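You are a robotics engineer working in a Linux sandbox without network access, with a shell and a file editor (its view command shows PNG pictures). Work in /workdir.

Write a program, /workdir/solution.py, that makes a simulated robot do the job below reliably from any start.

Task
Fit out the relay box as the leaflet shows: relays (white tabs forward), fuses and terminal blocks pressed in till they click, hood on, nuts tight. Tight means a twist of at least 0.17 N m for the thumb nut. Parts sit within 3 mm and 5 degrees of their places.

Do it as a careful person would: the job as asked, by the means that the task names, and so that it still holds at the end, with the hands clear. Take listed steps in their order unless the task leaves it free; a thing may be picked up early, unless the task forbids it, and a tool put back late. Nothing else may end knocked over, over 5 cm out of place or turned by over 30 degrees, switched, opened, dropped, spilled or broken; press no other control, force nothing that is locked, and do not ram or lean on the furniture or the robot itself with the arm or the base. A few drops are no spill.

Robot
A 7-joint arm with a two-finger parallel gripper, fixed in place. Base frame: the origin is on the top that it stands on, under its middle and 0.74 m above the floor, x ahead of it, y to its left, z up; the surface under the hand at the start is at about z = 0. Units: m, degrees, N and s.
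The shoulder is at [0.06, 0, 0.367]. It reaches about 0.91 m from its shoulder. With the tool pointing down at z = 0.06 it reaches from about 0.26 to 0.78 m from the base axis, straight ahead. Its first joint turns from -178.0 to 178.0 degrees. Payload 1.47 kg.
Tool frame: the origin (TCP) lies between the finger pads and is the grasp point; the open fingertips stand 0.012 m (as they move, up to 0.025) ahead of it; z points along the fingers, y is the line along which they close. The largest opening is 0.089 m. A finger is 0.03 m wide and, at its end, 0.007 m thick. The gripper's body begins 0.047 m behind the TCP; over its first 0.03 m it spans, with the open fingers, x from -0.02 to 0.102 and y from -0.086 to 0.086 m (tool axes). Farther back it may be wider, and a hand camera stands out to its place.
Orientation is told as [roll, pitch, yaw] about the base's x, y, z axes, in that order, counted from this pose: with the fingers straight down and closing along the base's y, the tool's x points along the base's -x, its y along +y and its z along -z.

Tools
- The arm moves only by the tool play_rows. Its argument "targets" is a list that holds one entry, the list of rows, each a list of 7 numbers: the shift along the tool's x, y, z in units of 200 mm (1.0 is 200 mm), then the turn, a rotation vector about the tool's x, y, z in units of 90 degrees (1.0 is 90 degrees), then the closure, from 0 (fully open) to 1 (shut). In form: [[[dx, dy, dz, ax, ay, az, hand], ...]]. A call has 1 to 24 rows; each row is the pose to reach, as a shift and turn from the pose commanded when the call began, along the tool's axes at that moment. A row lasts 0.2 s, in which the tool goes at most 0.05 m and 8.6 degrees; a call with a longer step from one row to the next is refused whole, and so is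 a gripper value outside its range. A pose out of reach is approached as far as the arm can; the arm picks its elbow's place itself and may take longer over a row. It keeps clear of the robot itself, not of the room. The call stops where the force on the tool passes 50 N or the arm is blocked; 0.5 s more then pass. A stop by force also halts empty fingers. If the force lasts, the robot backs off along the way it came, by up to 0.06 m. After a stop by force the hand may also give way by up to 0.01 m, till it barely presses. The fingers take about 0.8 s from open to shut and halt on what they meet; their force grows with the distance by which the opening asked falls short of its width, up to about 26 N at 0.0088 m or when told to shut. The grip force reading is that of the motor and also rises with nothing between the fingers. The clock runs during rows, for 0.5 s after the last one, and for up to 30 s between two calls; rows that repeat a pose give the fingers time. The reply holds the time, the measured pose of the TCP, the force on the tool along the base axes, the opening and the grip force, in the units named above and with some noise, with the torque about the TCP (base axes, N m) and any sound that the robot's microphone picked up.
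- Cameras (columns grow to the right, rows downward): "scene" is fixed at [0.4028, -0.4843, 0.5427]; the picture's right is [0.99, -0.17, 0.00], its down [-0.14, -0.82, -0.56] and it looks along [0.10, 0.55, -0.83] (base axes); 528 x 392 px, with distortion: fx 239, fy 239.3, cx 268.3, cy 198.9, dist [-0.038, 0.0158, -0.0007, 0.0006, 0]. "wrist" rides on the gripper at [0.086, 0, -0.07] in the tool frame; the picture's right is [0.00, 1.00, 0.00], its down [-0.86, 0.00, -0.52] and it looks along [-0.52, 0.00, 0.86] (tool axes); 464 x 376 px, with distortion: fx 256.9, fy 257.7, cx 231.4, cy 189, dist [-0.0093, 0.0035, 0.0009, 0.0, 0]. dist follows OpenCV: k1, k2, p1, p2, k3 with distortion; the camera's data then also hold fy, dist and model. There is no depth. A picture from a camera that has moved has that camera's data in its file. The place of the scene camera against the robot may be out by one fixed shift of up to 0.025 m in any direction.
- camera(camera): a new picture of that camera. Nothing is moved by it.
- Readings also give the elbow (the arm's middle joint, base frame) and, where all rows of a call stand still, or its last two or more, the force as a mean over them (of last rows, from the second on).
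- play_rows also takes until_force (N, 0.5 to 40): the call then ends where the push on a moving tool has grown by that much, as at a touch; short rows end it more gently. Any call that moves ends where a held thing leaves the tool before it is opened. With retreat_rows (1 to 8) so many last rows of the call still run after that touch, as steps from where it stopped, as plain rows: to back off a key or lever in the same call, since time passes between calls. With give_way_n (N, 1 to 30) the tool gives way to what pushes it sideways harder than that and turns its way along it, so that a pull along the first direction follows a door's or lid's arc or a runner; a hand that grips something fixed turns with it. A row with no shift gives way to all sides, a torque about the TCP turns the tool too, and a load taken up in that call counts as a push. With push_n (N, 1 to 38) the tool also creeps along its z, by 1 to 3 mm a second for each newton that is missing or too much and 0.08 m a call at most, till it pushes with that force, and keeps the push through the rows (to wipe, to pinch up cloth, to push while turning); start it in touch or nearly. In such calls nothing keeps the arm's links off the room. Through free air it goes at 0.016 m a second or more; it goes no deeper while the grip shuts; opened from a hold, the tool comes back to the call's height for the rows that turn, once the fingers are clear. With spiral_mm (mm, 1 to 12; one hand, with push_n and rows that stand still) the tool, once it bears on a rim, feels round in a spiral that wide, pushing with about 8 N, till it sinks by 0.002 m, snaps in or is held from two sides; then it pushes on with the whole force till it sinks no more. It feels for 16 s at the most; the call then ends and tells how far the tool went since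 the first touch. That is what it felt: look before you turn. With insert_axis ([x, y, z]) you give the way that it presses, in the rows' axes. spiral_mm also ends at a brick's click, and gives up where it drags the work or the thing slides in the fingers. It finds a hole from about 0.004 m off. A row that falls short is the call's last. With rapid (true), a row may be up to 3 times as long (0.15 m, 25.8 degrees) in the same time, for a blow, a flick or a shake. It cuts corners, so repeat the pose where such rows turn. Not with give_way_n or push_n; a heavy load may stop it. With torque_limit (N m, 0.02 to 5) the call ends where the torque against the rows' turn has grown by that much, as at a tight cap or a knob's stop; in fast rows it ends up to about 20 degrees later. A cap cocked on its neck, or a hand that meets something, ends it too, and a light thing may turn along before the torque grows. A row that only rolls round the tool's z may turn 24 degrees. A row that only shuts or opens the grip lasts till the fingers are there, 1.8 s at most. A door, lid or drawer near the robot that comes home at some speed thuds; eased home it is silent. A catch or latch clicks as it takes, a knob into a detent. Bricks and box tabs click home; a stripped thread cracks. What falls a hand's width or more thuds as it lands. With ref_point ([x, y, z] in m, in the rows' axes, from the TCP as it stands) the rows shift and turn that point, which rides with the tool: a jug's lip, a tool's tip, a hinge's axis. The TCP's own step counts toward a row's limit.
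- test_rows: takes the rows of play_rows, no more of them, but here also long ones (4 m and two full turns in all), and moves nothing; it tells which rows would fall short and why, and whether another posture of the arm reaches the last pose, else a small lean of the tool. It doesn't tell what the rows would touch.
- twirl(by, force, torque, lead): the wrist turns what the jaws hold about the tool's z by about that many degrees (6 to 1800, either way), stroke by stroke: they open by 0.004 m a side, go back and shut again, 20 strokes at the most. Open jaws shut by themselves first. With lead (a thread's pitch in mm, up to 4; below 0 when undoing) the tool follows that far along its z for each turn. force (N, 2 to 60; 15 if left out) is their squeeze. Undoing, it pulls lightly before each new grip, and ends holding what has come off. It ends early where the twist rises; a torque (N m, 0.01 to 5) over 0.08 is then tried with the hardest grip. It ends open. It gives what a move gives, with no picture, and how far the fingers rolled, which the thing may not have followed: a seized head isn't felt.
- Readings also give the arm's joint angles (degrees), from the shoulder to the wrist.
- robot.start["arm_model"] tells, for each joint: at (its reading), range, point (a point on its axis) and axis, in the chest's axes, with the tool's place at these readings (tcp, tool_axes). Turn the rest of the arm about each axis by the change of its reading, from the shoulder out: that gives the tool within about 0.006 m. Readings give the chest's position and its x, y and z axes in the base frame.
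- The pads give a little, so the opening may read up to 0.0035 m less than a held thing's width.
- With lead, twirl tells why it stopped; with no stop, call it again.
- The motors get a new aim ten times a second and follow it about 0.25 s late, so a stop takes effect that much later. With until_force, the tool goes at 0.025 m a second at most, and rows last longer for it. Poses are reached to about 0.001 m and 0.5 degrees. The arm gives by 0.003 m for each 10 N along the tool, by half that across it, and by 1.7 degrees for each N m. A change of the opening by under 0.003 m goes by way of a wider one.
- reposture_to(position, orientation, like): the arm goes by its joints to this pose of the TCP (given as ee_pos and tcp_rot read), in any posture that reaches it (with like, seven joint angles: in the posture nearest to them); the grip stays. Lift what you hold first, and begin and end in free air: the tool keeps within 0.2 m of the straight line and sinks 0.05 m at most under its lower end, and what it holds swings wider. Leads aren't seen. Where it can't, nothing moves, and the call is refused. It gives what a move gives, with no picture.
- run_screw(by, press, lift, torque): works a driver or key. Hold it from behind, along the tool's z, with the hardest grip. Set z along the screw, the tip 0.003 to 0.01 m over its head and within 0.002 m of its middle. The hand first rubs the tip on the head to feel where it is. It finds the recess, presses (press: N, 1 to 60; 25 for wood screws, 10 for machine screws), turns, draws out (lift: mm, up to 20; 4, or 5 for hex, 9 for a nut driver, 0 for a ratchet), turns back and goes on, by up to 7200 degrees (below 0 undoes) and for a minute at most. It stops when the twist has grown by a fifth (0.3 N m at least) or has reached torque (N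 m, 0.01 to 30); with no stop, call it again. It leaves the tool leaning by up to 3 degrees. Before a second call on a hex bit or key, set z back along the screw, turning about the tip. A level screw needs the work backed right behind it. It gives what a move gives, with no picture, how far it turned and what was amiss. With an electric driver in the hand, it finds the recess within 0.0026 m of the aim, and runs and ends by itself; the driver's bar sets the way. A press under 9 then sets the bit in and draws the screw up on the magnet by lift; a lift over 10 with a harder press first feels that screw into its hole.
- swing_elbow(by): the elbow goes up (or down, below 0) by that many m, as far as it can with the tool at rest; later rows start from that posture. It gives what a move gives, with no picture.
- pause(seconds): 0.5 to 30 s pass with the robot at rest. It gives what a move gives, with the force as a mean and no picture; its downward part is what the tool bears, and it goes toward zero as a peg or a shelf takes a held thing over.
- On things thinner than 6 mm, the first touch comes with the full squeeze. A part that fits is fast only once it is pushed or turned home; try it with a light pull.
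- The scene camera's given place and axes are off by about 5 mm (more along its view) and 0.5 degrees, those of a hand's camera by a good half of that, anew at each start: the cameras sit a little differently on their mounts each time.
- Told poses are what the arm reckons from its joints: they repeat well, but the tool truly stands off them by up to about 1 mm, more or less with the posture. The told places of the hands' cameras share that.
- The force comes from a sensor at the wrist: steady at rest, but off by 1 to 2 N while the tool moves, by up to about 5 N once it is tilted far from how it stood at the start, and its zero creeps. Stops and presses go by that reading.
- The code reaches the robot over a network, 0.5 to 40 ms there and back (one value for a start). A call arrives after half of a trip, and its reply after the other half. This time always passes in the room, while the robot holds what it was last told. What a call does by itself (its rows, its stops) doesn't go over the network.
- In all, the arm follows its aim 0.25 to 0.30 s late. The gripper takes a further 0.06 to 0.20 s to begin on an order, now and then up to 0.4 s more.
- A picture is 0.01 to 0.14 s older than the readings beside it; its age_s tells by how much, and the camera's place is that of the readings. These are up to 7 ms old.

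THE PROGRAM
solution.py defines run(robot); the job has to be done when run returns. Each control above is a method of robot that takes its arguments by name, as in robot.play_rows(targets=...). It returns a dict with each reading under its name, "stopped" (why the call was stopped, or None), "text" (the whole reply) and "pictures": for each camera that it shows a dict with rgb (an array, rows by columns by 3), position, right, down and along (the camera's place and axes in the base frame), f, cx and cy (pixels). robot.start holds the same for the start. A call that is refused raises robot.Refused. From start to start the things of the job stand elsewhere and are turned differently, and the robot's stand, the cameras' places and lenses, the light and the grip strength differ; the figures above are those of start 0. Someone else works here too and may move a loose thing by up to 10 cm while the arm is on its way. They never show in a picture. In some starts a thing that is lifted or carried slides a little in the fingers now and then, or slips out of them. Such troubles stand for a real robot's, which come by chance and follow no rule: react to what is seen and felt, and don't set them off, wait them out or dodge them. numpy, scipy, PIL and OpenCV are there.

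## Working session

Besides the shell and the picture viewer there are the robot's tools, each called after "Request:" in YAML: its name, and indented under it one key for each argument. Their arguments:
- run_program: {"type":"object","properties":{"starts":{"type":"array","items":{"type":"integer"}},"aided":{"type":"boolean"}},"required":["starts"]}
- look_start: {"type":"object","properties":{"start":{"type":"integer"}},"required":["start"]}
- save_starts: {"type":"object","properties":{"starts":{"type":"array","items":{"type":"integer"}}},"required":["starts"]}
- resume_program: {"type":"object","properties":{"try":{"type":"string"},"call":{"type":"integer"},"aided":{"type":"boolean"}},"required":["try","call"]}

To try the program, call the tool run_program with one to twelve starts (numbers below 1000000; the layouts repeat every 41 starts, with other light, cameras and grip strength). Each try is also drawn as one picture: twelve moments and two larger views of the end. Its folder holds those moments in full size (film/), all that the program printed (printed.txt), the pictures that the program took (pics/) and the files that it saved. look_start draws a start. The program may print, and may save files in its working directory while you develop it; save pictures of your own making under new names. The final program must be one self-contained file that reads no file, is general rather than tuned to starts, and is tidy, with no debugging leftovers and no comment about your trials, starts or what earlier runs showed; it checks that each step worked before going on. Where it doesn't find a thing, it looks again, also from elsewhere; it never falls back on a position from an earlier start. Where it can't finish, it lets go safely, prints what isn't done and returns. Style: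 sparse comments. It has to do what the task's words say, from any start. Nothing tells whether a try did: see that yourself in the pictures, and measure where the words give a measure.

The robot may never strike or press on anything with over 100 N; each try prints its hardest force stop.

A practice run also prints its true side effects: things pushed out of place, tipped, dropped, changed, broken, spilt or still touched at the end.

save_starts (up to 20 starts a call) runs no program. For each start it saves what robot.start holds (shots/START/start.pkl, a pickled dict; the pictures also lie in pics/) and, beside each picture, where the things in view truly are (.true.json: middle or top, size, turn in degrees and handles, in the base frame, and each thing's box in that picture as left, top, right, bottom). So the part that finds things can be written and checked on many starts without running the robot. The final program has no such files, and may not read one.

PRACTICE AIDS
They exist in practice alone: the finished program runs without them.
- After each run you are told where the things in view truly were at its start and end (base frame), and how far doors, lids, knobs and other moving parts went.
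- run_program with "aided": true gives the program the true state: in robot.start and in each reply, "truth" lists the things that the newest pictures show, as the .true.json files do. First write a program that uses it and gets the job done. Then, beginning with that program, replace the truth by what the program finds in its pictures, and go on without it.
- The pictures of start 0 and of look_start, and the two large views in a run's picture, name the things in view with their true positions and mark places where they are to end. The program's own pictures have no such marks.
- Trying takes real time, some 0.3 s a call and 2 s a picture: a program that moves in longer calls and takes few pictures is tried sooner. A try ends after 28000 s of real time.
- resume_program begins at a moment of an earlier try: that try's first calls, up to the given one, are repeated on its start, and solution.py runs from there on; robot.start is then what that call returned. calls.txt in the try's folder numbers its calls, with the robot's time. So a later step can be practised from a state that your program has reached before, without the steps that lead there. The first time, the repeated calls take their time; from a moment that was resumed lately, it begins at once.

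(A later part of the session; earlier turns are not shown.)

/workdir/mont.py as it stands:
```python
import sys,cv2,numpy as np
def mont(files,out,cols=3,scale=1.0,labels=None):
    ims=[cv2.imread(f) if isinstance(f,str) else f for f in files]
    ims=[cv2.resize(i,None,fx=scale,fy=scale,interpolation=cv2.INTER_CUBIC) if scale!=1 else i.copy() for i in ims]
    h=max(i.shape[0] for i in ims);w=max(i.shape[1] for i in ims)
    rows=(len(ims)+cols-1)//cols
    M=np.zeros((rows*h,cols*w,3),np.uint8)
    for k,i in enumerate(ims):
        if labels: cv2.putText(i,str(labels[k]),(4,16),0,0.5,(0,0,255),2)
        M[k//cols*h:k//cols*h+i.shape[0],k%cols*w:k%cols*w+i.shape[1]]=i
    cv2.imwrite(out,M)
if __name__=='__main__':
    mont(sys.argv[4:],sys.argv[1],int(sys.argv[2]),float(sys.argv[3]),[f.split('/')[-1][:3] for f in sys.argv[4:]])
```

View /workdir/v/m.png

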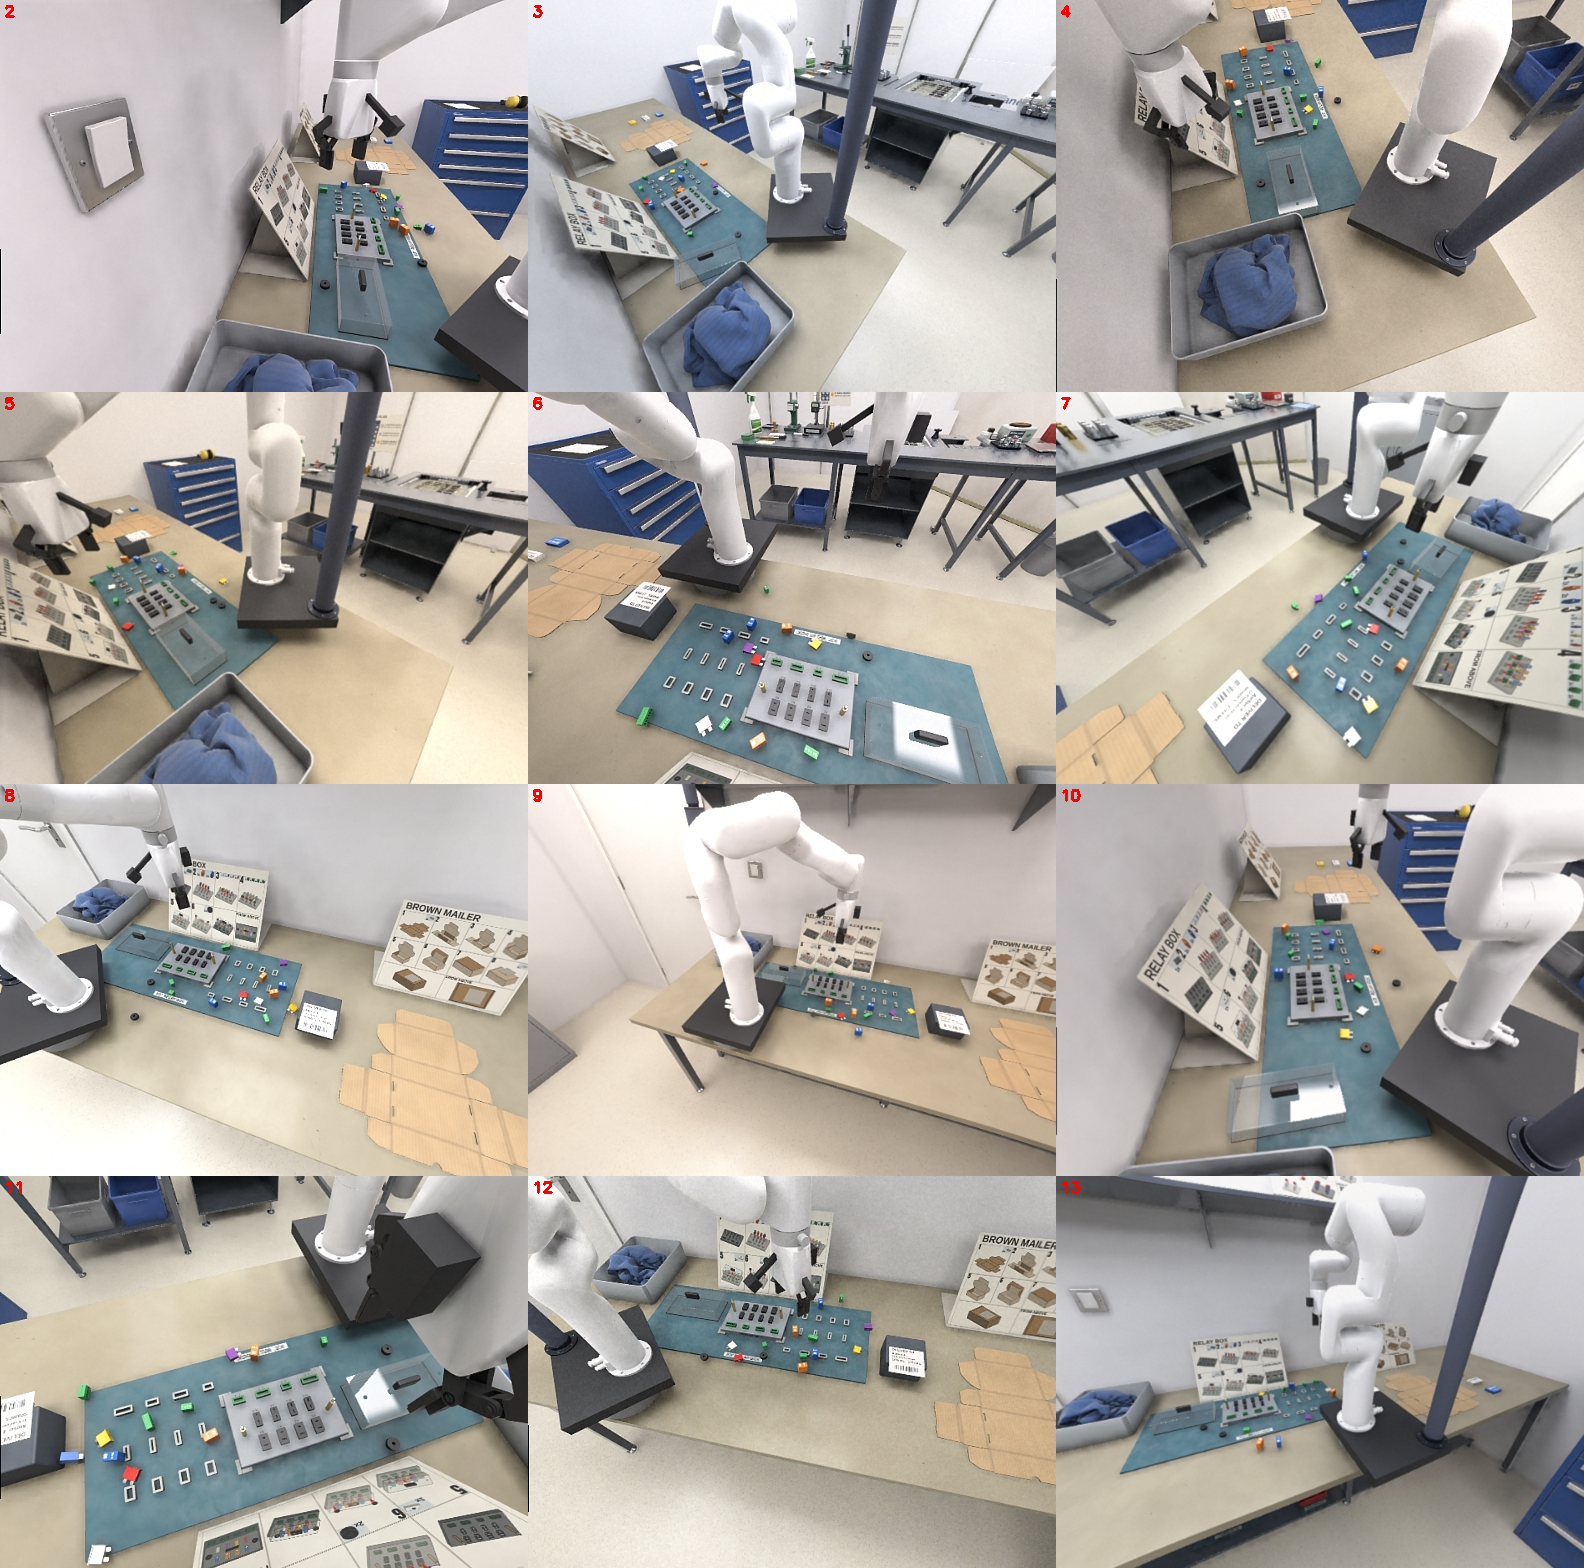

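```bash
cd /workdir; cat > survey2.py <<'E'
import json,pickle,sys,glob
import numpy as np
def truth(s):
    th={}
    for c in ('scene','wrist'):
        for t in json.load(open(f'shots/{s}/pics/000_{c}.true.json'))['things']:
            th[(t['name'],tuple(t['centre']))]=t
    return list(th.values())
if __name__=='__main__':
  for s in range(43):
    d=pickle.load(open(f'shots/{s}/start.pkl','rb'))
    T=truth(s)
    big=[(t['name'][-7:],t['centre'][:2],t['yaw']) for t in T if t['name'] in('relay box base','relay kit board','relay box leaflet','clear hood')]
    odd=[(t['name'].split()[0][:4]+t['name'].split()[1][0],t['tilt'],t['foot_top_z'][1]) for t in T if (('fuse' in t['name'] and abs(t['tilt']-87)>3) or ('fuse' not in t['name'] and t['tilt']>2))]
    r=[np.hypot(*t['centre'][:2]) for t in T if t['size'][0]<0.05]
    print(s,len(r),'r %.2f %.2f'%(min(r),max(r)),big,'\n     ',odd, set(t['name'] for t in T if not any(k in t['name'] for k in('relay','fuse','block','nut','hood'))) or '')
E
python3 survey2.py
```

```text
0 14 r 0.27 0.79 [('ar hood', [0.346, 0.17], -45.0), ('t board', [0.488, -0.035], -45.0)] 
      [('thumn', 16, 0.02)] 
1 14 r 0.22 0.73 [('ar hood', [0.268, 0.293], 149.0), ('leaflet', [0.571, 0.26], -45.0)] 
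      [('bluer', 90, 0.033)] 
2 14 r 0.28 0.78 [('ar hood', [0.311, 0.205], -45.0), ('leaflet', [0.642, 0.189], -45.0)] 
      [('whitf', 109, 0.021), ('thret', 90, 0.013)] 
3 14 r 0.30 0.84 [('ar hood', [0.342, 0.257], -157.0), ('t board', [0.488, -0.035], -45.0)] 
      [('oranr', 90, 0.016), ('oranr', 90, 0.024)] 
4 14 r 0.39 0.87 [('ar hood', [0.336, 0.156], 133.0), ('leaflet', [0.713, 0.119], -45.0)] 
      [('bluer', 3, 0.045), ('purpf', 97, 0.024)] 
5 14 r 0.22 0.76 [('ar hood', [0.276, 0.24], -45.0), ('leaflet', [0.606, 0.225], -45.0)] 
      [('bluer', 6, 0.046), ('fivet', 90, 0.013)] 
6 14 r 0.19 0.61 [('ar hood', [0.625, -0.365], 180.0)] 
      [('redf', 97, 0.023), ('thumn', 49, 0.027)] 
7 14 r 0.22 0.75 [('ar hood', [0.38, 0.011], -95.0), ('ox base', [0.34, -0.22], -90.0)] 
      [('purpf', 71, 0.023), ('thret', 90, 0.017)] 
8 14 r 0.21 0.75 [('ar hood', [0.276, 0.24], -45.0), ('ox base', [0.431, 0.049], -45.0)] 
      [('yellf', 95, 0.02)] 
9 13 r 0.32 0.78 [('ar hood', [0.075, 0.365], 0.0), ('ox base', [0.32, 0.34], 0.0), ('t board', [0.32, 0.32], 0.0)] 
      [('whitf', 64, 0.02), ('thumn', 44, 0.025)] 
10 14 r 0.25 0.75 [('ar hood', [0.267, 0.334], 49.0)] 
      [('oranr', 90, 0.016), ('six-t', 90, 0.013), ('thret', 90, 0.025)] {'address label'}
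11 14 r 0.27 0.84 [('ar hood', [0.075, 0.365], 0.0), ('leaflet', [0.32, 0.588], 0.0)] 
      [('bluer', 56, 0.039), ('bluer', 3, 0.045)] 
12 14 r 0.25 0.81 [('ar hood', [0.311, 0.205], -45.0), ('ox base', [0.467, 0.014], -45.0)] 
      [('fivet', 90, 0.027), ('thumn', 16, 0.02)] 
13 14 r 0.15 0.62 [('ar hood', [0.625, -0.365], -180.0)] 
      [('redf', 64, 0.02)] {'address label'}
14 14 r 0.22 0.63 [('ar hood', [0.402, 0.672], 89.0), ('t board', [0.32, 0.38], -90.0)] 
      [('yellf', 71, 0.025), ('fivet', 3, 0.034)] 
15 14 r 0.21 0.74 [('ar hood', [0.092, 0.293], -52.0), ('ox base', [0.396, 0.085], -45.0)] 
      [('oranr', 3, 0.045), ('whitf', 97, 0.016), ('six-t', 90, 0.013)] 
16 14 r 0.27 0.82 [('ar hood', [0.346, 0.17], -45.0), ('leaflet', [0.677, 0.154], -45.0)] 
      [('oranr', 93, 0.03)] 
17 14 r 0.24 0.80 [('ar hood', [0.311, 0.205], -45.0), ('ox base', [0.467, 0.014], -45.0)] 
      [('oranr', 3, 0.045), ('bluer', 3, 0.045), ('six-t', 90, 0.013)] 
18 14 r 0.29 0.74 [('ar hood', [0.404, -0.08], -78.0)] 
      [] 
19 14 r 0.25 0.75 [('ar hood', [0.24, 0.276], -45.0), ('ox base', [0.396, 0.085], -45.0)] 
      [('redf', 82, 0.025), ('whitf', 64, 0.02), ('thumn', 16, 0.02)] 
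20 14 r 0.27 0.81 [('ar hood', [0.375, -0.043], -103.0), ('ox base', [0.34, -0.32], -90.0)] 
      [('oranr', 90, 0.016), ('fivet', 90, 0.021)] 
21 14 r 0.31 0.89 [('ar hood', [0.175, 0.365], 0.0), ('ox base', [0.42, 0.34], 0.0)] 
      [('oranr', 59, 0.037), ('redf', 98, 0.02), ('whitf', 3, 0.039)] 
22 14 r 0.27 0.84 [('ar hood', [0.075, 0.365], 0.0)] 
      [] 
23 14 r 0.17 0.68 [('ar hood', [0.221, 0.311], -67.0), ('ox base', [0.396, 0.085], -45.0)] 
      [] 
24 14 r 0.21 0.84 [('ar hood', [0.311, 0.205], -45.0), ('t board', [0.453, 0.0], -45.0)] 
      [('purpf', 100, 0.025)] 
25 14 r 0.33 0.74 [('ar hood', [0.311, 0.205], -45.0), ('ox base', [0.467, 0.014], -45.0)] 
      [] 
26 14 r 0.33 0.85 [('ar hood', [0.382, 0.134], -45.0), ('ox base', [0.537, -0.057], -45.0)] 
      [] 
27 14 r 0.20 0.70 [('ar hood', [0.251, 0.274], -62.0), ('leaflet', [0.606, 0.225], -45.0)] 
      [('purpf', 78, 0.02), ('fivet', 90, 0.013), ('thumn', 44, 0.026)] 
28 14 r 0.29 0.79 [('ar hood', [0.381, -0.001], 108.0), ('ox base', [0.34, -0.27], -90.0)] 
      [('oranr', 90, 0.028), ('thumn', 90, 0.027)] 
29 14 r 0.32 0.84 [('ar hood', [0.326, 0.241], 151.0), ('leaflet', [0.642, 0.189], -45.0)] 
      [] 
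30 14 r 0.21 0.74 [('ar hood', [0.365, 0.025], -90.0), ('ox base', [0.34, -0.22], -90.0)] 
      [('bluer', 90, 0.029)] 
31 14 r 0.23 0.85 [('ar hood', [0.311, 0.205], -45.0), ('t board', [0.453, 0.0], -45.0)] 
      [('oranr', 90, 0.028), ('thumn', 52, 0.03)] 
32 14 r 0.35 0.88 [('ar hood', [0.342, 0.229], -56.0), ('ox base', [0.502, -0.021], -45.0)] 
      [('bluer', 90, 0.028), ('oranr', 90, 0.016)] 
33 14 r 0.38 0.82 [('ar hood', [0.316, 0.138], -139.0), ('ox base', [0.467, 0.014], -45.0)] 
      [('oranr', 3, 0.045), ('yellf', 100, 0.025), ('fourt', 6, 0.034)] 
34 14 r 0.24 0.79 [('ar hood', [0.138, 0.339], -87.0)] 
      [('bluer', 90, 0.024), ('fourt', 90, 0.013), ('thumn', 14, 0.019)] {'address label'}
35 14 r 0.21 0.73 [('ar hood', [0.24, 0.276], -45.0), ('leaflet', [0.571, 0.26], -45.0)] 
      [('yellf', 100, 0.025)] 
36 14 r 0.22 0.79 [('ar hood', [0.311, 0.205], -45.0), ('ox base', [0.467, 0.014], -45.0)] 
      [('oranr', 90, 0.028)] 
37 14 r 0.18 0.73 [('ar hood', [0.7, 0.184], -135.0), ('leaflet', [0.684, -0.147], -135.0)] 
      [('oranr', 90, 0.024)] 
38 14 r 0.17 0.75 [('ar hood', [0.24, 0.276], -45.0), ('leaflet', [0.558, 0.282], -45.0)] 
      [('six-t', 90, 0.013)] 
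39 14 r 0.26 0.81 [('ar hood', [0.311, 0.205], -45.0), ('ox base', [0.467, 0.014], -45.0)] 
      [('bluer', 90, 0.028)] 
40 14 r 0.20 0.67 [('ar hood', [0.404, 0.13], -98.0), ('leaflet', [0.588, -0.12], -90.0)] 
      [('bluer', 90, 0.028), ('fivet', 90, 0.013)] 
41 13 r 0.27 0.78 [('ar hood', [0.346, 0.17], -45.0), ('ox base', [0.502, -0.021], -45.0), ('t board', [0.488, -0.035], -45.0)] 
      [('thumn', 16, 0.02)] 
42 14 r 0.22 0.73 [('ar hood', [0.268, 0.293], 149.0)] 
      [('bluer', 90, 0.033)] {'address label'}
```

```bash
cd /workdir; cat > base0.py <<'E'
import numpy as np, cv2, pickle, time
from scipy.spatial.transform import Rotation as Rot
R0=np.diag([-1.,1.,-1.])
def rpy2R(a): return Rot.from_euler('xyz',a,degrees=True).as_matrix()@R0
def R2rpy(R): return Rot.from_matrix(R@R0).as_euler('xyz',degrees=True)
def rz(a): return Rot.from_euler('z',a,degrees=True).as_matrix()
def ry(a): return Rot.from_euler('y',a,degrees=True).as_matrix()
def rx(a): return Rot.from_euler('x',a,degrees=True).as_matrix()
CAM=np.array([0.086,0,-0.07]); CAMR=np.array([[0,1,0],[-0.8563,0,-0.5165],[-0.5165,0,0.8563]]).T
class Arm:
    def __init__(s,robot):
        s.r=robot; s.hand=0.; s.take(robot.start); s.n=0; s.log=[]
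    def take(s,o):
        s.o=o; s.p=np.array(o['ee_pos']); s.R=rpy2R(o['tcp_rot']); return o
    def go(s,p,R=None,hand=None,step=0.04,**k):
        R=s.R if R is None else R
        if hand is not None: s.hand=hand
        while True:
            d=s.R.T@(np.array(p)-s.p); w=Rot.from_matrix(s.R.T@R).as_rotvec(degrees=True)
            n=max(1,int(np.ceil(max(np.linalg.norm(d)/step,np.linalg.norm(w)/8))))
            rows=[[*(d*i/n/0.2),*(w*i/n/90),s.hand] for i in range(1,min(n,24)+1)]
            o=s.take(s.r.play_rows(targets=[[[float(x) for x in r] for r in rows]],**k))
            if n<=24 or o['stopped']: return o
    def repose(s,p,R,**k):
        return s.take(s.r.reposture_to(position=[float(x) for x in p],orientation=[float(x) for x in R2rpy(R)],**k))
    def snap(s,name,cam='wrist'):
        o=s.r.camera(camera=cam)
        P=dict(o['pictures'][cam]); P['p']=s.p; P['R']=s.R; P['truth']=o.get('truth'); P['w']=s.o['gripper_width']
        pickle.dump(P,open(f'{name}.pkl','wb'))
        return o
def lookpose(target,dist,az,el):
    # camera looks at the target along azimuth az, el degrees below the horizon
    R=rz(az)@ry(-(58.9-el))@R0
    al=R@CAMR[:,2]
    return np.array(target)-al*dist-R@CAM,R
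E
cat base0.py > solution.py; cat >> solution.py <<'E'
def run(robot):
    a=Arm(robot)
    B=np.array([0.488,-0.035,0]); Rb=rz(-45)
    w=lambda x,y,z: B+Rb@np.array([x,y,z])
    t=time.time()
    o=a.go(a.p+[0,0,0.02]); print(o['text'],o.keys(),o['pictures'].keys(),time.time()-t)
    V=[(w(0,0.02,0.02),0.25,45,59),(w(0,0.24,0.14),0.27,45,32),(w(-0.1,0.27,0.19),0.2,45,32),(w(0.1,0.27,0.19),0.2,45,32),(w(0.1,0.21,0.07),0.2,45,45),(w(-0.1,0.21,0.07),0.2,45,45),
       (w(0,0.02,0.02),0.22,45,59),(w(0.25,0.0,0.01),0.25,0,59),(w(-0.245,0.045,0.04),0.27,45,59)]
    for i,v in enumerate(V):
        p,R=lookpose(*v)
        t=time.time()
        o=a.go(p,R); print(i,p,R2rpy(R),o['text'],time.time()-t)
        t=time.time()
        o=a.snap(f'v{i}'); print(time.time()-t)
    print(o['text'],o.keys(),o['truth'])
E
python3 -c "
from base0 import *
B=np.array([0.488,-0.035,0]); Rb=rz(-45)
w=lambda x,y,z: B+Rb@np.array([x,y,z])
V=[(w(0,0.02,0.02),0.25,45,59),(w(0,0.24,0.14),0.27,45,32),(w(-0.1,0.27,0.19),0.2,45,32),(w(0.1,0.27,0.19),0.2,45,32),(w(0.1,0.21,0.07),0.2,45,45),(w(-0.1,0.21,0.07),0.2,45,45),
       (w(0,0.02,0.02),0.22,45,59),(w(0.25,0.0,0.01),0.25,0,59),(w(-0.245,0.045,0.04),0.27,45,59)]
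for v in V:
    p,R=lookpose(*v); print(Rb.T@(p-B),R@CAMR[:,2],R2rpy(R))
"
```

```text
[-7.31735067e-18 -2.28734761e-02  1.64150048e-01] [ 0.36416331  0.36416331 -0.85720016] [ 0.   0.1 45. ]
[5.71114542e-17 1.19396035e-01 2.59573756e-01] [ 0.59965007  0.59965007 -0.5299637 ] [-6.36110936e-15 -2.69000000e+01  4.50000000e+01]
[-0.1         0.20875836  0.2724763 ] [ 0.59965007  0.59965007 -0.5299637 ] [-6.36110936e-15 -2.69000000e+01  4.50000000e+01]
[0.1        0.20875836 0.2724763 ] [ 0.59965007  0.59965007 -0.5299637 ] [-6.36110936e-15 -2.69000000e+01  4.50000000e+01]
[0.1        0.16888111 0.16413881] [ 0.49998271  0.49998271 -0.70714674] [-3.18055468e-15 -1.39000000e+01  4.50000000e+01]
[-0.1         0.16888111  0.16413881] [ 0.49998271  0.49998271 -0.70714674] [-3.18055468e-15 -1.39000000e+01  4.50000000e+01]
[-4.84426793e-17 -7.42333547e-03  1.38434043e-01] [ 0.36416331  0.36416331 -0.85720016] [ 0.   0.1 45. ]
[ 0.21968387 -0.03031613  0.15415005] [ 0.51500469  0.         -0.85720016] [0.  0.1 0. ]
[-0.245      -0.00817357  0.20129405] [ 0.36416331  0.36416331 -0.85720016] [ 0.   0.1 45. ]
```

Request:
run_program:
  starts: [0]
  aided: true

```text
start 0: the program ran to its end; ended at 19 s after 19 calls; force stops 0; side effects: none; picture: runs/005_start0/film.png
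truly, at the start (base frame, m): clear hood middle [0.346, 0.17, 0.044], turned -45.0 degrees; blue relay middle [0.662, -0.035, 0.026], turned 177.0 degrees; orange relay middle [0.618, -0.335, 0.026], turned -103.0 degrees; orange relay middle [0.711, -0.156, 0.026], turned -33.0 degrees; blue relay middle [0.627, 0.019, 0.026], turned 101.0 degrees; red fuse middle [0.529, -0.373, 0.005], turned 128.0 degrees; yellow fuse middle [0.326, -0.013, 0.013], turned 62.0 degrees; purple fuse middle [0.484, -0.308, 0.005], turned 109.0 degrees; white fuse middle [0.766, -0.149, 0.013], turned -156.0 degrees; six-way terminal block middle [0.659, -0.382, 0.021], turned 41.0 degrees; three-way terminal block middle [0.566, -0.335, 0.021], turned 160.0 degrees; five-way terminal block middle [0.717, -0.33, 0.021], turned 133.0 degrees; four-way terminal block middle [0.365, -0.093, 0.021], turned 103.0 degrees; thumb nut middle [0.315, -0.101, 0.009], turned -64.0 degrees; thumb nut middle [0.274, -0.022, 0.015], turned 48.0 degrees; relay kit board middle [0.488, -0.035, 0.009], turned -45.0 degrees
truly, at the end (base frame, m): clear hood middle [0.346, 0.17, 0.044], turned -45.0 degrees; blue relay middle [0.662, -0.035, 0.026], turned 177.0 degrees; orange relay middle [0.618, -0.335, 0.026], turned -103.0 degrees; orange relay middle [0.711, -0.156, 0.026], turned -33.0 degrees; blue relay middle [0.627, 0.019, 0.026], turned 101.0 degrees; red fuse middle [0.529, -0.373, 0.005], turned 128.0 degrees; yellow fuse middle [0.326, -0.013, 0.013], turned 62.0 degrees; purple fuse middle [0.484, -0.308, 0.005], turned 109.0 degrees; white fuse middle [0.766, -0.149, 0.013], turned -156.0 degrees; six-way terminal block middle [0.659, -0.382, 0.021], turned 41.0 degrees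; three-way terminal block middle [0.566, -0.335, 0.021], turned 160.0 degrees; five-way terminal block middle [0.717, -0.33, 0.021], turned 133.0 degrees; four-way terminal block middle [0.365, -0.093, 0.021], turned 103.0 degrees; thumb nut middle [0.315, -0.101, 0.009], turned -64.0 degrees; thumb nut middle [0.274, -0.022, 0.015], turned 48.0 degrees; relay box base middle [0.502, -0.021, 0.047], turned -45.0 degrees
0.0], [0.0, 1.0, 0.0], [0.0, 0.0, 1.0]] 3.796107769012451
2.024184226989746
taken dict_keys(['stopped', 'text', 'taken', 'truth', 'pictures']) [{'name': 'clear hood', 'centre': [0.346, 0.17, 0.044], 'size': [0.208, 0.102, 0.071], 'yaw': -45.0, 'tilt': 0, 'foot_top_z': [0.008, 0.079]}, {'name': 'blue relay', 'centre': [0.662, -0.035, 0.026], 'size': [0.016, 0.028, 0.036], 'yaw': 177.0, 'tilt': 0, 'foot_top_z': [0.008, 0.044]}, {'name': 'orange relay', 'centre': [0.618, -0.335, 0.026], 'size': [0.016, 0.028, 0.036], 'yaw': -103.0, 'tilt': 0, 'foot_top_z': [0.008, 0.044]}, {'name': 'orange relay', 'centre': [0.711, -0.156, 0.026], 'size': [0.016, 0.028, 0.036], 'yaw': -33.0, 'tilt': 0, 'foot_top_z': [0.008, 0.044]}, {'name': 'blue relay', 'centre': [0.627, 0.019, 0.026], 'size': [0.016, 0.028, 0.036], 'yaw': 101.0, 'tilt': 0, 'foot_top_z': [0.008, 0.044]}, {'name': 'red fuse', 'centre': [0.529, -0.373, 0.005], 'size': [0.012, 0.028, 0.03], 'yaw': 128.0, 'tilt': 87, 'foot_top_z': [-0.001, 0.012]}, {'name': 'yellow fuse', 'centre': [0.326, -0.013, 0.013], 'size': [0.012, 0.028, 0.03], 'yaw': 62.0, 'tilt': 87, 'foot_top_z': [0.007, 0.02]}, {'name': 'purple fuse', 'centre': [0.484, -0.308, 0.005], 'size': [0.012, 0.028, 0.03], 'yaw': 109.0, 'tilt': 87, 'foot_top_z': [-0.001, 0.012]}, {'name': 'white fuse', 'centre': [0.766, -0.149, 0.013], 'size': [0.012, 0.028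, 0.03], 'yaw': -156.0, 'tilt': 87, 'foot_top_z': [0.007, 0.02]}, {'name': 'six-way terminal block', 'centre': [0.659, -0.382, 0.021], 'size': [0.032, 0.013, 0.025], 'yaw': 41.0, 'tilt': 0, 'foot_top_z': [0.008, 0.033]}, {'name': 'three-way terminal block', 'centre': [0.566, -0.335, 0.021], 'size': [0.017, 0.013, 0.025], 'yaw': 160.0, 'tilt': 0, 'foot_top_z': [0.008, 0.033]}, {'name': 'five-way terminal block', 'centre': [0.717, -0.33, 0.021], 'size': [0.027, 0.013, 0.025], 'yaw': 133.0, 'tilt': 0, 'foot_top_z': [0.008, 0.033]}, {'name': 'four-way terminal block', 'centre': [0.365, -0.093, 0.021], 'size': [0.022, 0.013, 0.025], 'yaw': 103.0, 'tilt': 0, 'foot_top_z': [0.008, 0.033]}, {'name': 'thumb nut', 'centre': [0.315, -0.101, 0.009], 'size': [0.025, 0.025, 0.014], 'yaw': -64.0, 'tilt': 16, 'foot_top_z': [-0.002, 0.02]}, {'name': 'thumb nut', 'centre': [0.274, -0.022, 0.015], 'size': [0.025, 0.025, 0.014], 'yaw': 48.0, 'tilt': 0, 'foot_top_z': [0.008, 0.022]}, {'name': 'relay box base', 'centre': [0.502, -0.021, 0.047], 'size': [0.22, 0.15, 0.077], 'yaw': -45.0, 'tilt': 0, 'foot_top_z': [0.008, 0.085]}]
```

```bash
cd /workdir; ls runs/005_start0 runs/005_start0/pics; head -c 2500 runs/005_start0/printed.txt; echo; cat runs/005_start0/calls.txt | cut -c1-200 | head -8; grep -o '\] [0-9.]*$' runs/005_start0/printed.txt
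```

```text
runs/005_start0:
calls.txt
film
film.png
pics
printed.txt
solution.py
v0.pkl
v1.pkl
v2.pkl
v3.pkl
v4.pkl
v5.pkl
v6.pkl
v7.pkl
v8.pkl

runs/005_start0/pics:
000_scene.json
000_scene.png
000_wrist.json
000_wrist.png
003_wrist.json
003_wrist.png
005_wrist.json
005_wrist.png
008_wrist.json
008_wrist.png
010_wrist.json
010_wrist.png
012_wrist.json
012_wrist.png
015_wrist.json
015_wrist.png
017_wrist.json
017_wrist.png
019_wrist.json
019_wrist.png
022_wrist.json
022_wrist.png
time_s: 0.8
ee_pos: [0.274, -0.2636, 0.2906]
tcp_rot: [-0.1, -0.1, 0.0]
ft_force: [0.1, -0.1, 0.1]
wrist_torque: [0.02, 0.02, 0.0]
gripper_width: 0.0887
grasp_force: 0.0
joint angles: [-54.7, -23.2, 3.5, 145.9, 1.7, 57.2, 127.6]
elbow: [0.024, 0.0569, 0.6571]
joints allow a turn about the tool's z of: [100.0, -360.0]
chest position: [0.0, 0.0002, 0.3671]
chest axes: [[1.0, 0.0, 0.0], [0.0, 1.0, 0.0], [0.0, 0.0, 1.0]] dict_keys(['stopped', 'text', 'time_s', 'ee_pos', 'tcp_rot', 'ft_force', 'wrist_torque', 'gripper_width', 'grasp_force', 'joint angles', 'elbow', "joints allow a turn about the tool's z of", 'chest position', 'chest axes', 'truth', 'pictures']) dict_keys([]) 0.9332151412963867
0 [ 0.47182601 -0.05117399  0.16415005] [ 0.   0.1 45. ] time_s: 2.9
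ee_pos: [0.4718, -0.0501, 0.1647]
tcp_rot: [0.3, 0.4, 45.2]
ft_force: [-0.1, 0.1, 0.1]
wrist_torque: [-0.01, -0.01, 0.01]
gripper_width: 0.0887
grasp_force: 0.0
joint angles: [-31.9, 7.1, 24.7, 139.4, -5.5, 34.7, 131.9]
elbow: [0.142, -0.0259, 0.6519]
joints allow a turn about the tool's z of: [40.0, -350.0]
chest position: [0.0, 0.0002, 0.3671]
chest axes: [[1.0, 0.0, 0.0], [0.0, 1.0, 0.0], [0.0, 0.0, 1.0]] 2.304699182510376
1.7400214672088623
1 [0.57242575 0.04942575 0.25957376] [-6.36110936e-15 -2.69000000e+01  4.50000000e+01] time_s: 4.5
ee_pos: [0.5724, 0.0475, 0.2603]
tcp_rot: [-0.3, -27.1, 45.1]
ft_force: [0.1, 0.1, -0.3]
wrist_torque: [0.01, 0.0, 0.01]
gripper_width: 0.0887
grasp_force: 0.1
joint angles: [-31.1, 3.9, 32.6, 131.7, 34.6, 29.2, 107.9]
elbow: [0.1291, -0.009, 0.656]
joints allow a turn about the tool's z of: [60.0, -350.0]
chest position: [0.0, 0.0002, 0.3671]
chest axes: [[1.0, 0.0, 0.0], [0.0, 1.0, 0.0], [0.0, 0.0, 1.0]] 1.8584659099578857
1.4875597953796387
2 [0.56490378 0.18332513 0.2724763 ] [-6.36110936e-15 -2.69000000e+01  4.50000000e+01] time_s: 5.8
ee_pos: [0.5648, 0.1835, 0.2723]
tcp_rot: [-0.3, -27.0, 45.0]
ft_force: [0.0, 0.1, -0.3]
wrist_torque: [0.0, -0.03, 0.01]
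gripper_width: 0.0887
grasp_force: 0.1
joint angles: [-18.8, 5.1, 37.3, 130.9, 23.2, 22.4, 133.0]
elbow: [0.134, 0.008, 0.655]
joints allow a turn about the tool's z of: [40.0, -360.0]
chest position: [0.0, 0.0002, 0.3671]
chest axes: [[1.0, 0.0001, 0.0], [-0.0001, 1.0, 0.0], [0.0, 0.0, 1.0]] 1.5675435066223145
1.8726770877838135
3 [0.70632513 0.04190378 0.2724763 ] [-6.36110936e-15 -2.69000000e+01  4.50000000e+01] time_s: 7.8
ee_pos: [0.7063, 0.0413, 0.2713]
tcp_rot: [0.2, -26.7, 45.0]
ft_force: [0.3, 0.5, -0
1 0.8 s play_rows
2 2.9 s play_rows
3 2.9 s camera
4 4.5 s play_rows
5 4.5 s camera
6 5.8 s play_rows
7 5.8 s camera
8 7.8 s play_rows
] 2.304699182510376
] 1.8584659099578857
] 1.5675435066223145
] 2.344378709793091
] 2.041844606399536
] 2.156019687652588
] 2.6403415203094482
] 2.267773389816284
] 3.796107769012451
```

```bash
cd /workdir; python3 -c "
from mont import mont
import glob
F=sorted(glob.glob('runs/005_start0/pics/*wrist.png'))[1:]
mont(F[1:5],'v/m.png',2,2)
mont([F[0]]+F[6:9],'v/m2.png',2,2)
"
```

```text
(no output)
```

View /workdir/v/m.png

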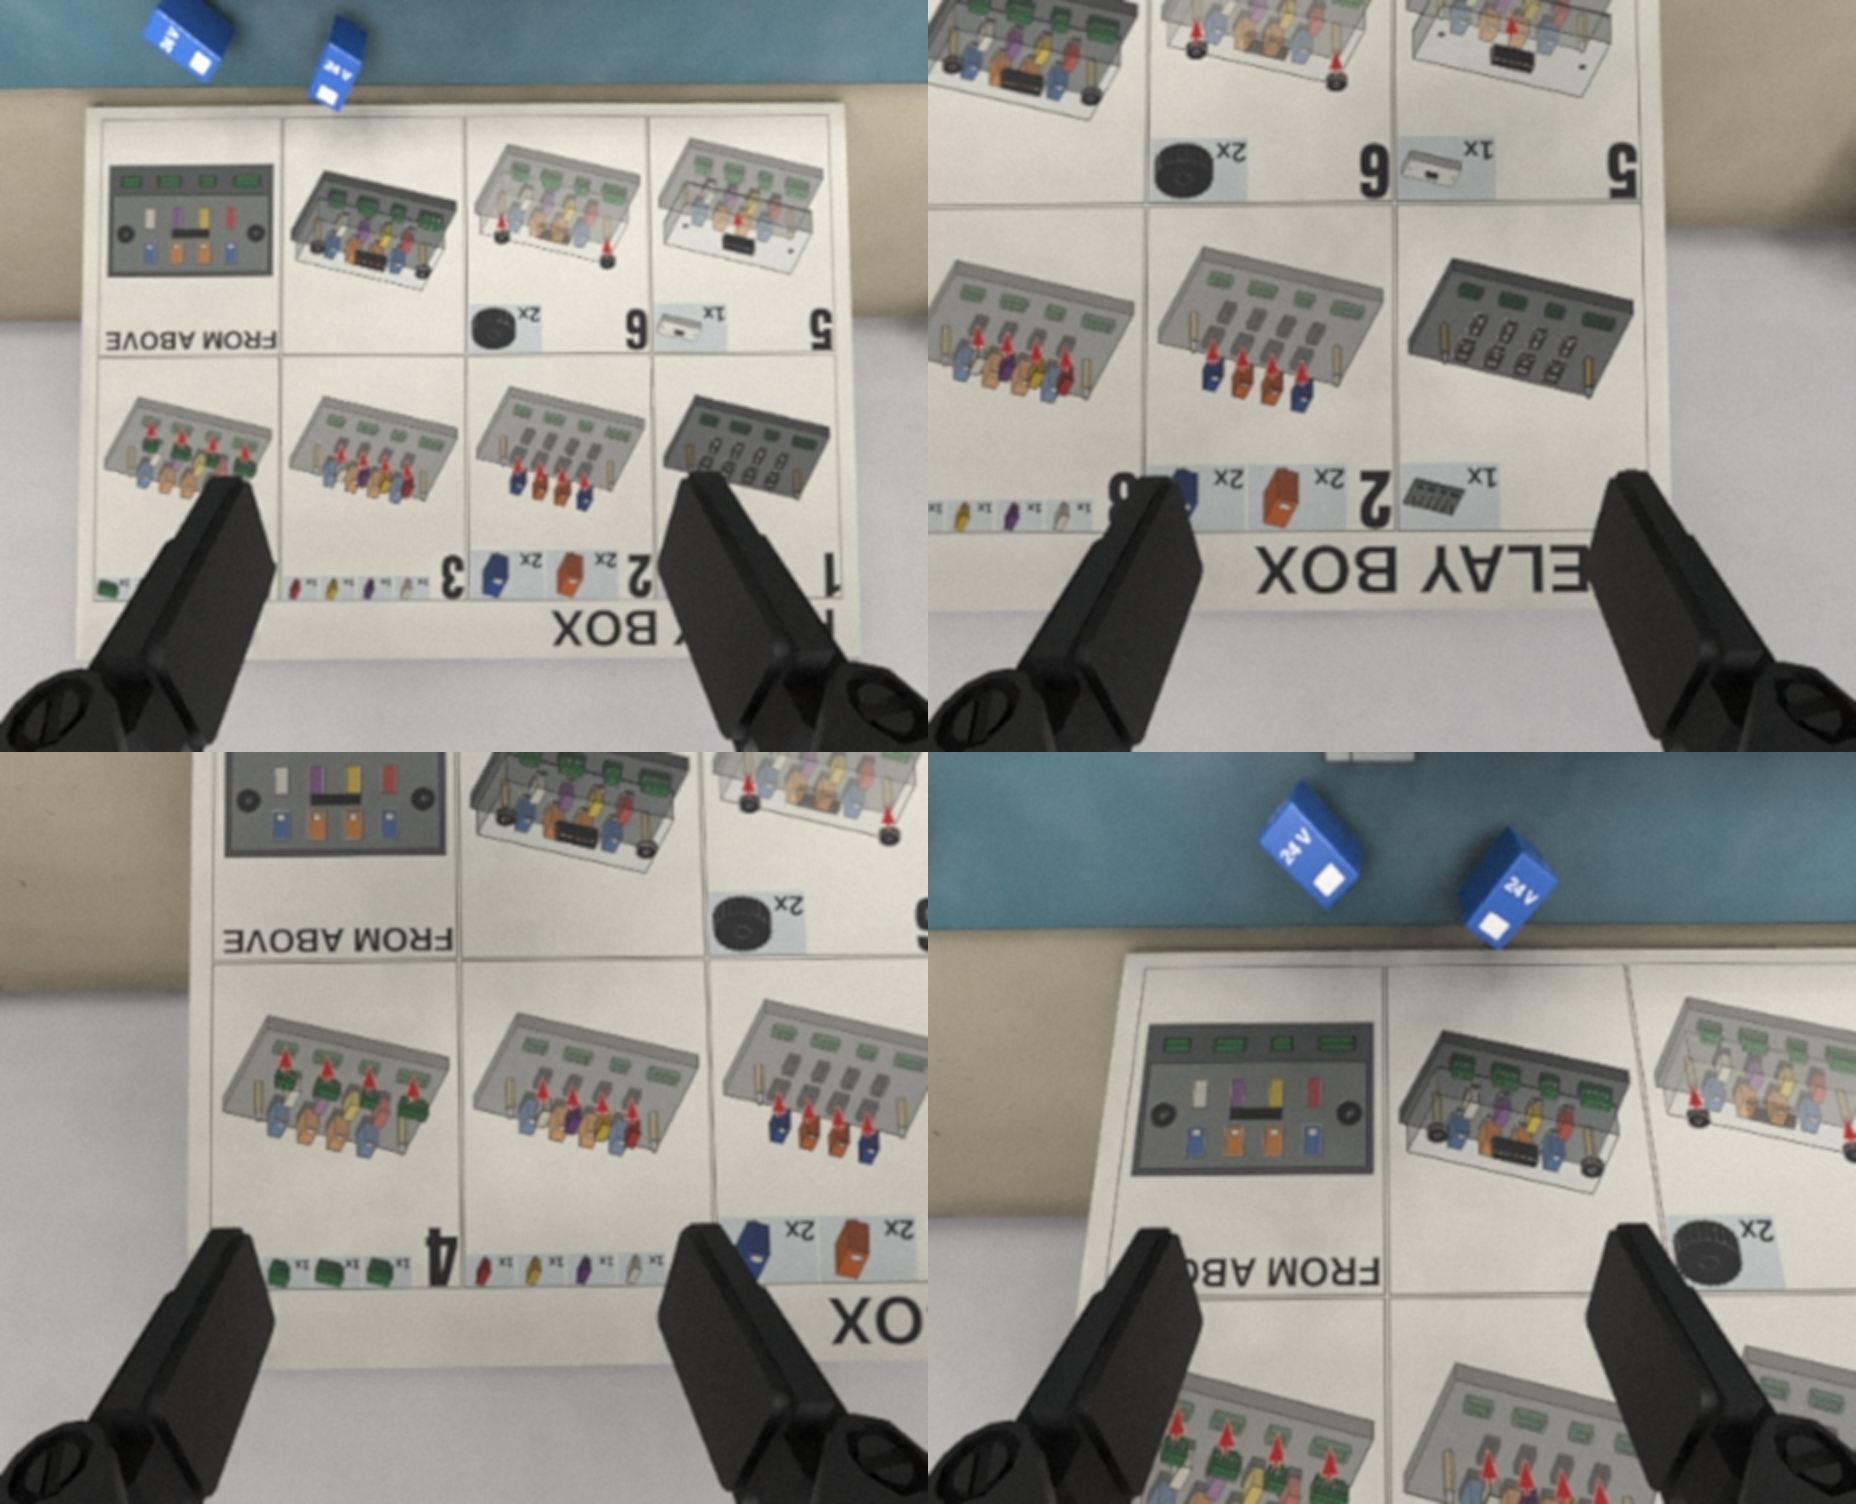

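View /workdir/v/m2.png

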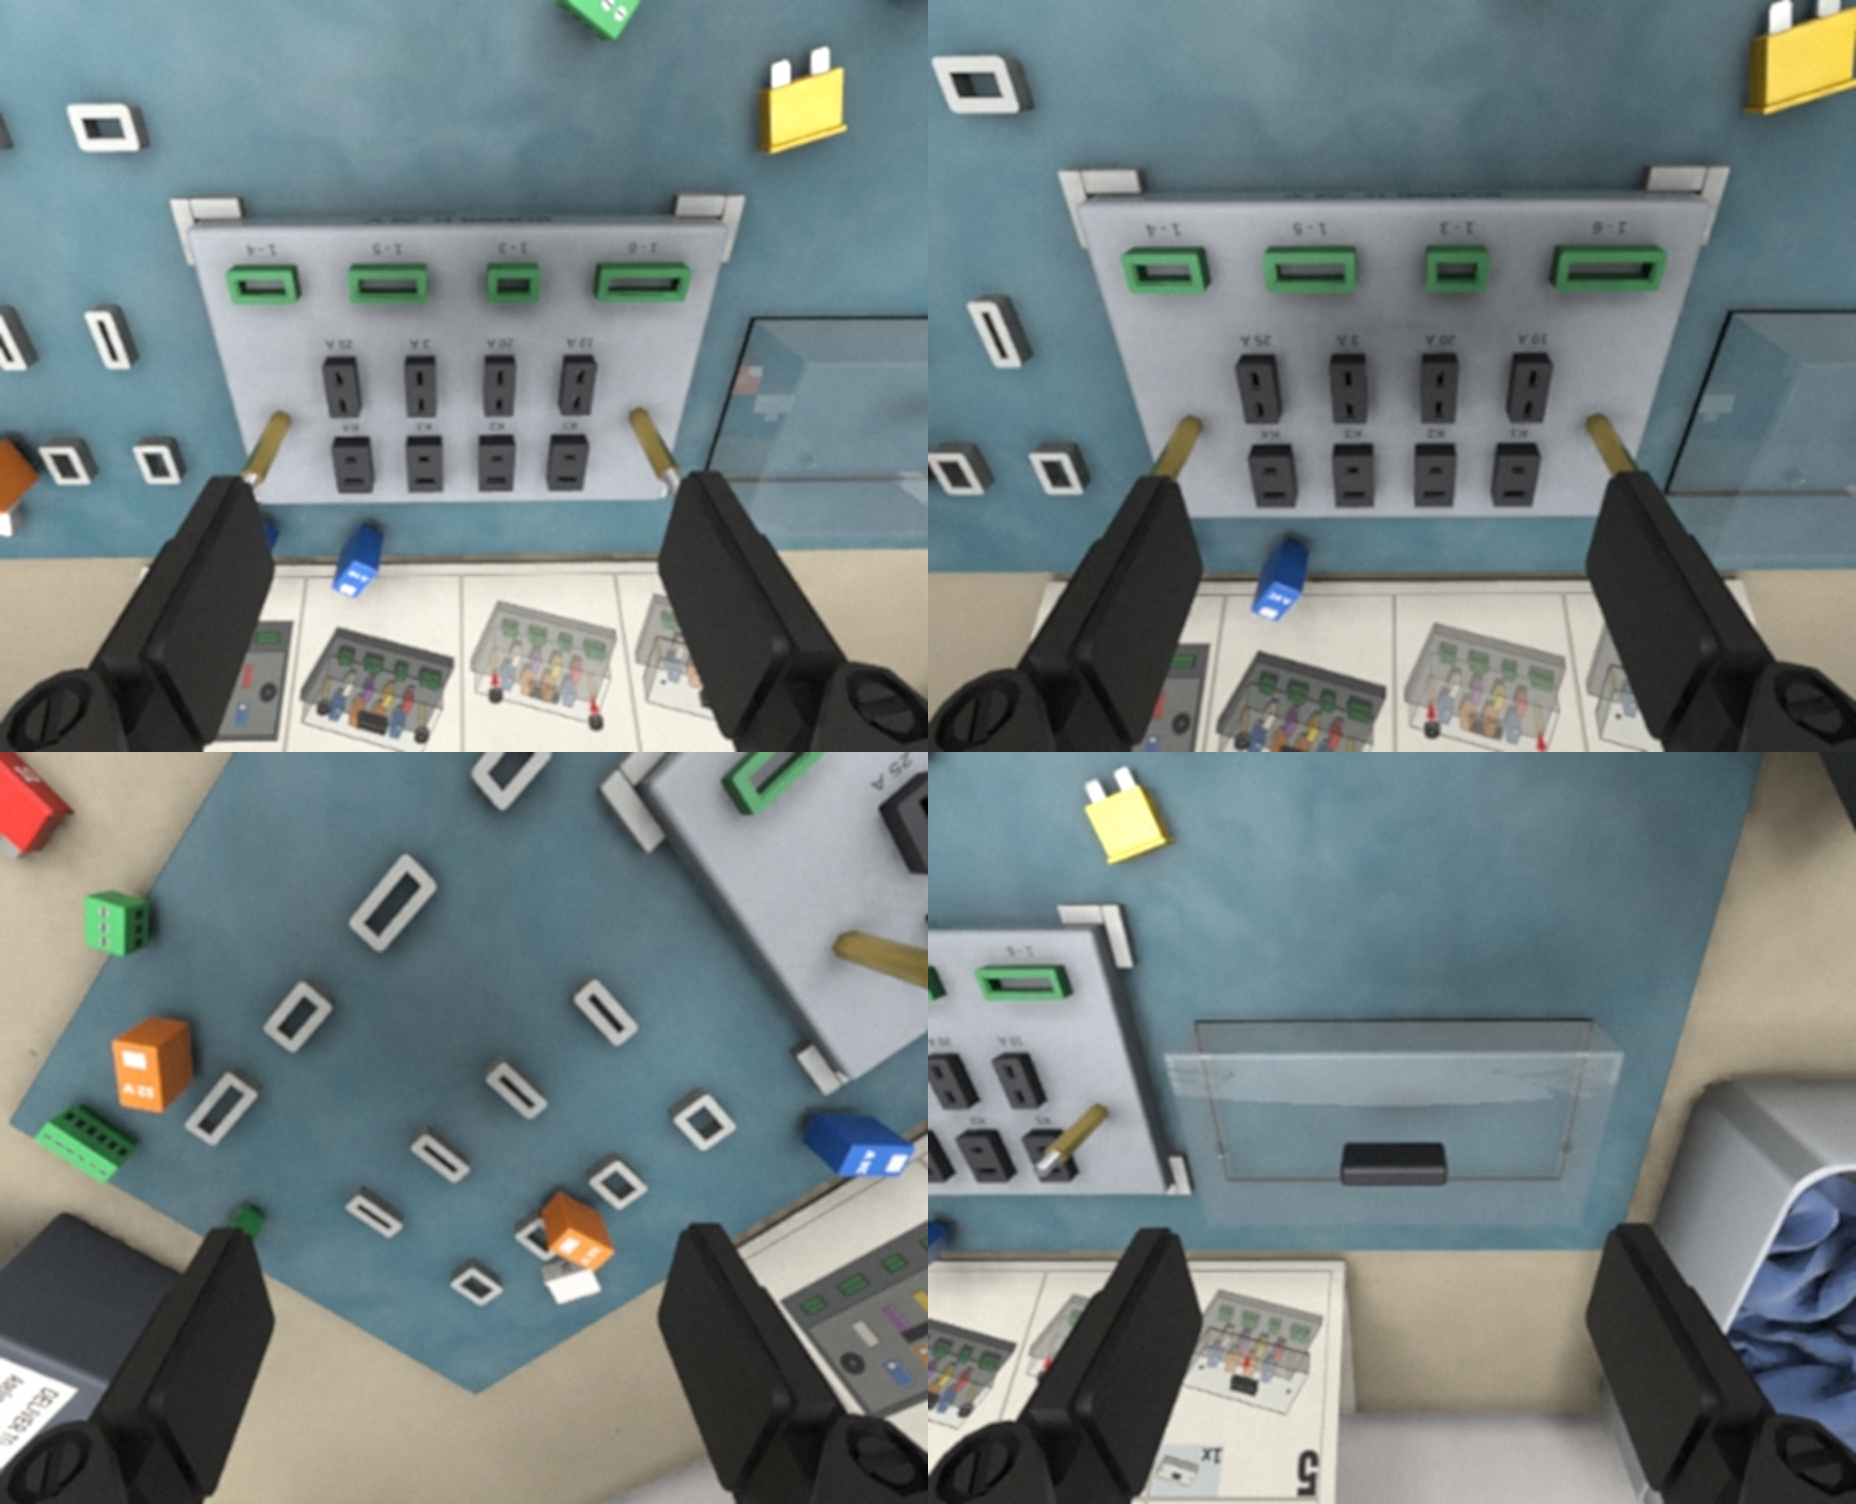

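```bash
cd /workdir; cat base0.py > solution.py; cat >> solution.py <<'E'
def run(robot):
    a=Arm(robot)
    T=robot.start['truth']
    k=round(a.p[0],4)
    V=[]
    if k==0.2741:
        B=np.array([0.488,-0.035,0]); Rb=rz(-45)
        w=lambda x,y,z: B+Rb@np.array([x,y,z])
        c=w(0,0.02,0.025)
        V+=[(c,0.21,45,85),(c,0.21,90,59),(c,0.21,135,59),(c,0.21,180,59),(c,0.21,225,70),(c,0.21,-45,59),(w(0,0.02,0.03),0.25,45,30)]
        V+=[(w(0,0.02,0.02),0.16,45,80),(w(0.04,-0.02,0.02),0.15,45,80),(w(-0.04,-0.02,0.02),0.15,45,80)]
        V+=[(w(0.09,0.04,0.07),0.15,45,40),(w(0.24,0.0,0.01),0.25,45,88),(w(0.24,0.0,0.01),0.22,135,70),(w(0.24,0.0,0.01),0.22,45,35)]
        h=w(-0.245,0.045,0.06)
        V+=[(h,0.2,45,88),(h,0.2,135,50),(h,0.2,225,70)]
        V+=[([0.274,-0.022,0.015],0.14,135,59),([0.274,-0.022,0.015],0.16,180,45)]
        V+=[(w(0.10,0.21,0.07),0.15,45,45),(w(0.05,0.21,0.07),0.145,45,45)]
    else:
        for t in T:
            if t['size'][0]<0.05 and (t['tilt']>80 and 'fuse' not in t['name'] or t['name'] in('red fuse','purple fuse')) and np.hypot(*t['centre'][:2])<0.76:
                az=np.degrees(np.arctan2(t['centre'][1],t['centre'][0]))
                V+=[(t['centre'],0.14,az+80,85),(t['centre'],0.15,az+90,50),(t['centre'],0.15,az-90,55)]
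    for i,v in enumerate(V):
        p,R=lookpose(*v)
        t=time.time()
        try:
            if a.p[2]<0.15: a.go([a.p[0],a.p[1],0.17])
            o=a.repose([p[0],p[1],max(p[2],0.17)],R)
            if p[2]<0.17: o=a.go(p,R)
        except robot.Refused as e:
            print(i,'refused',e); continue
        print(i,v,np.round(a.p-p,4),o['joint angles'],o['time_s'],o['stopped'],round(time.time()-t,1))
        o=a.snap(f'v{i}')
E
```

```text
(no output)
```

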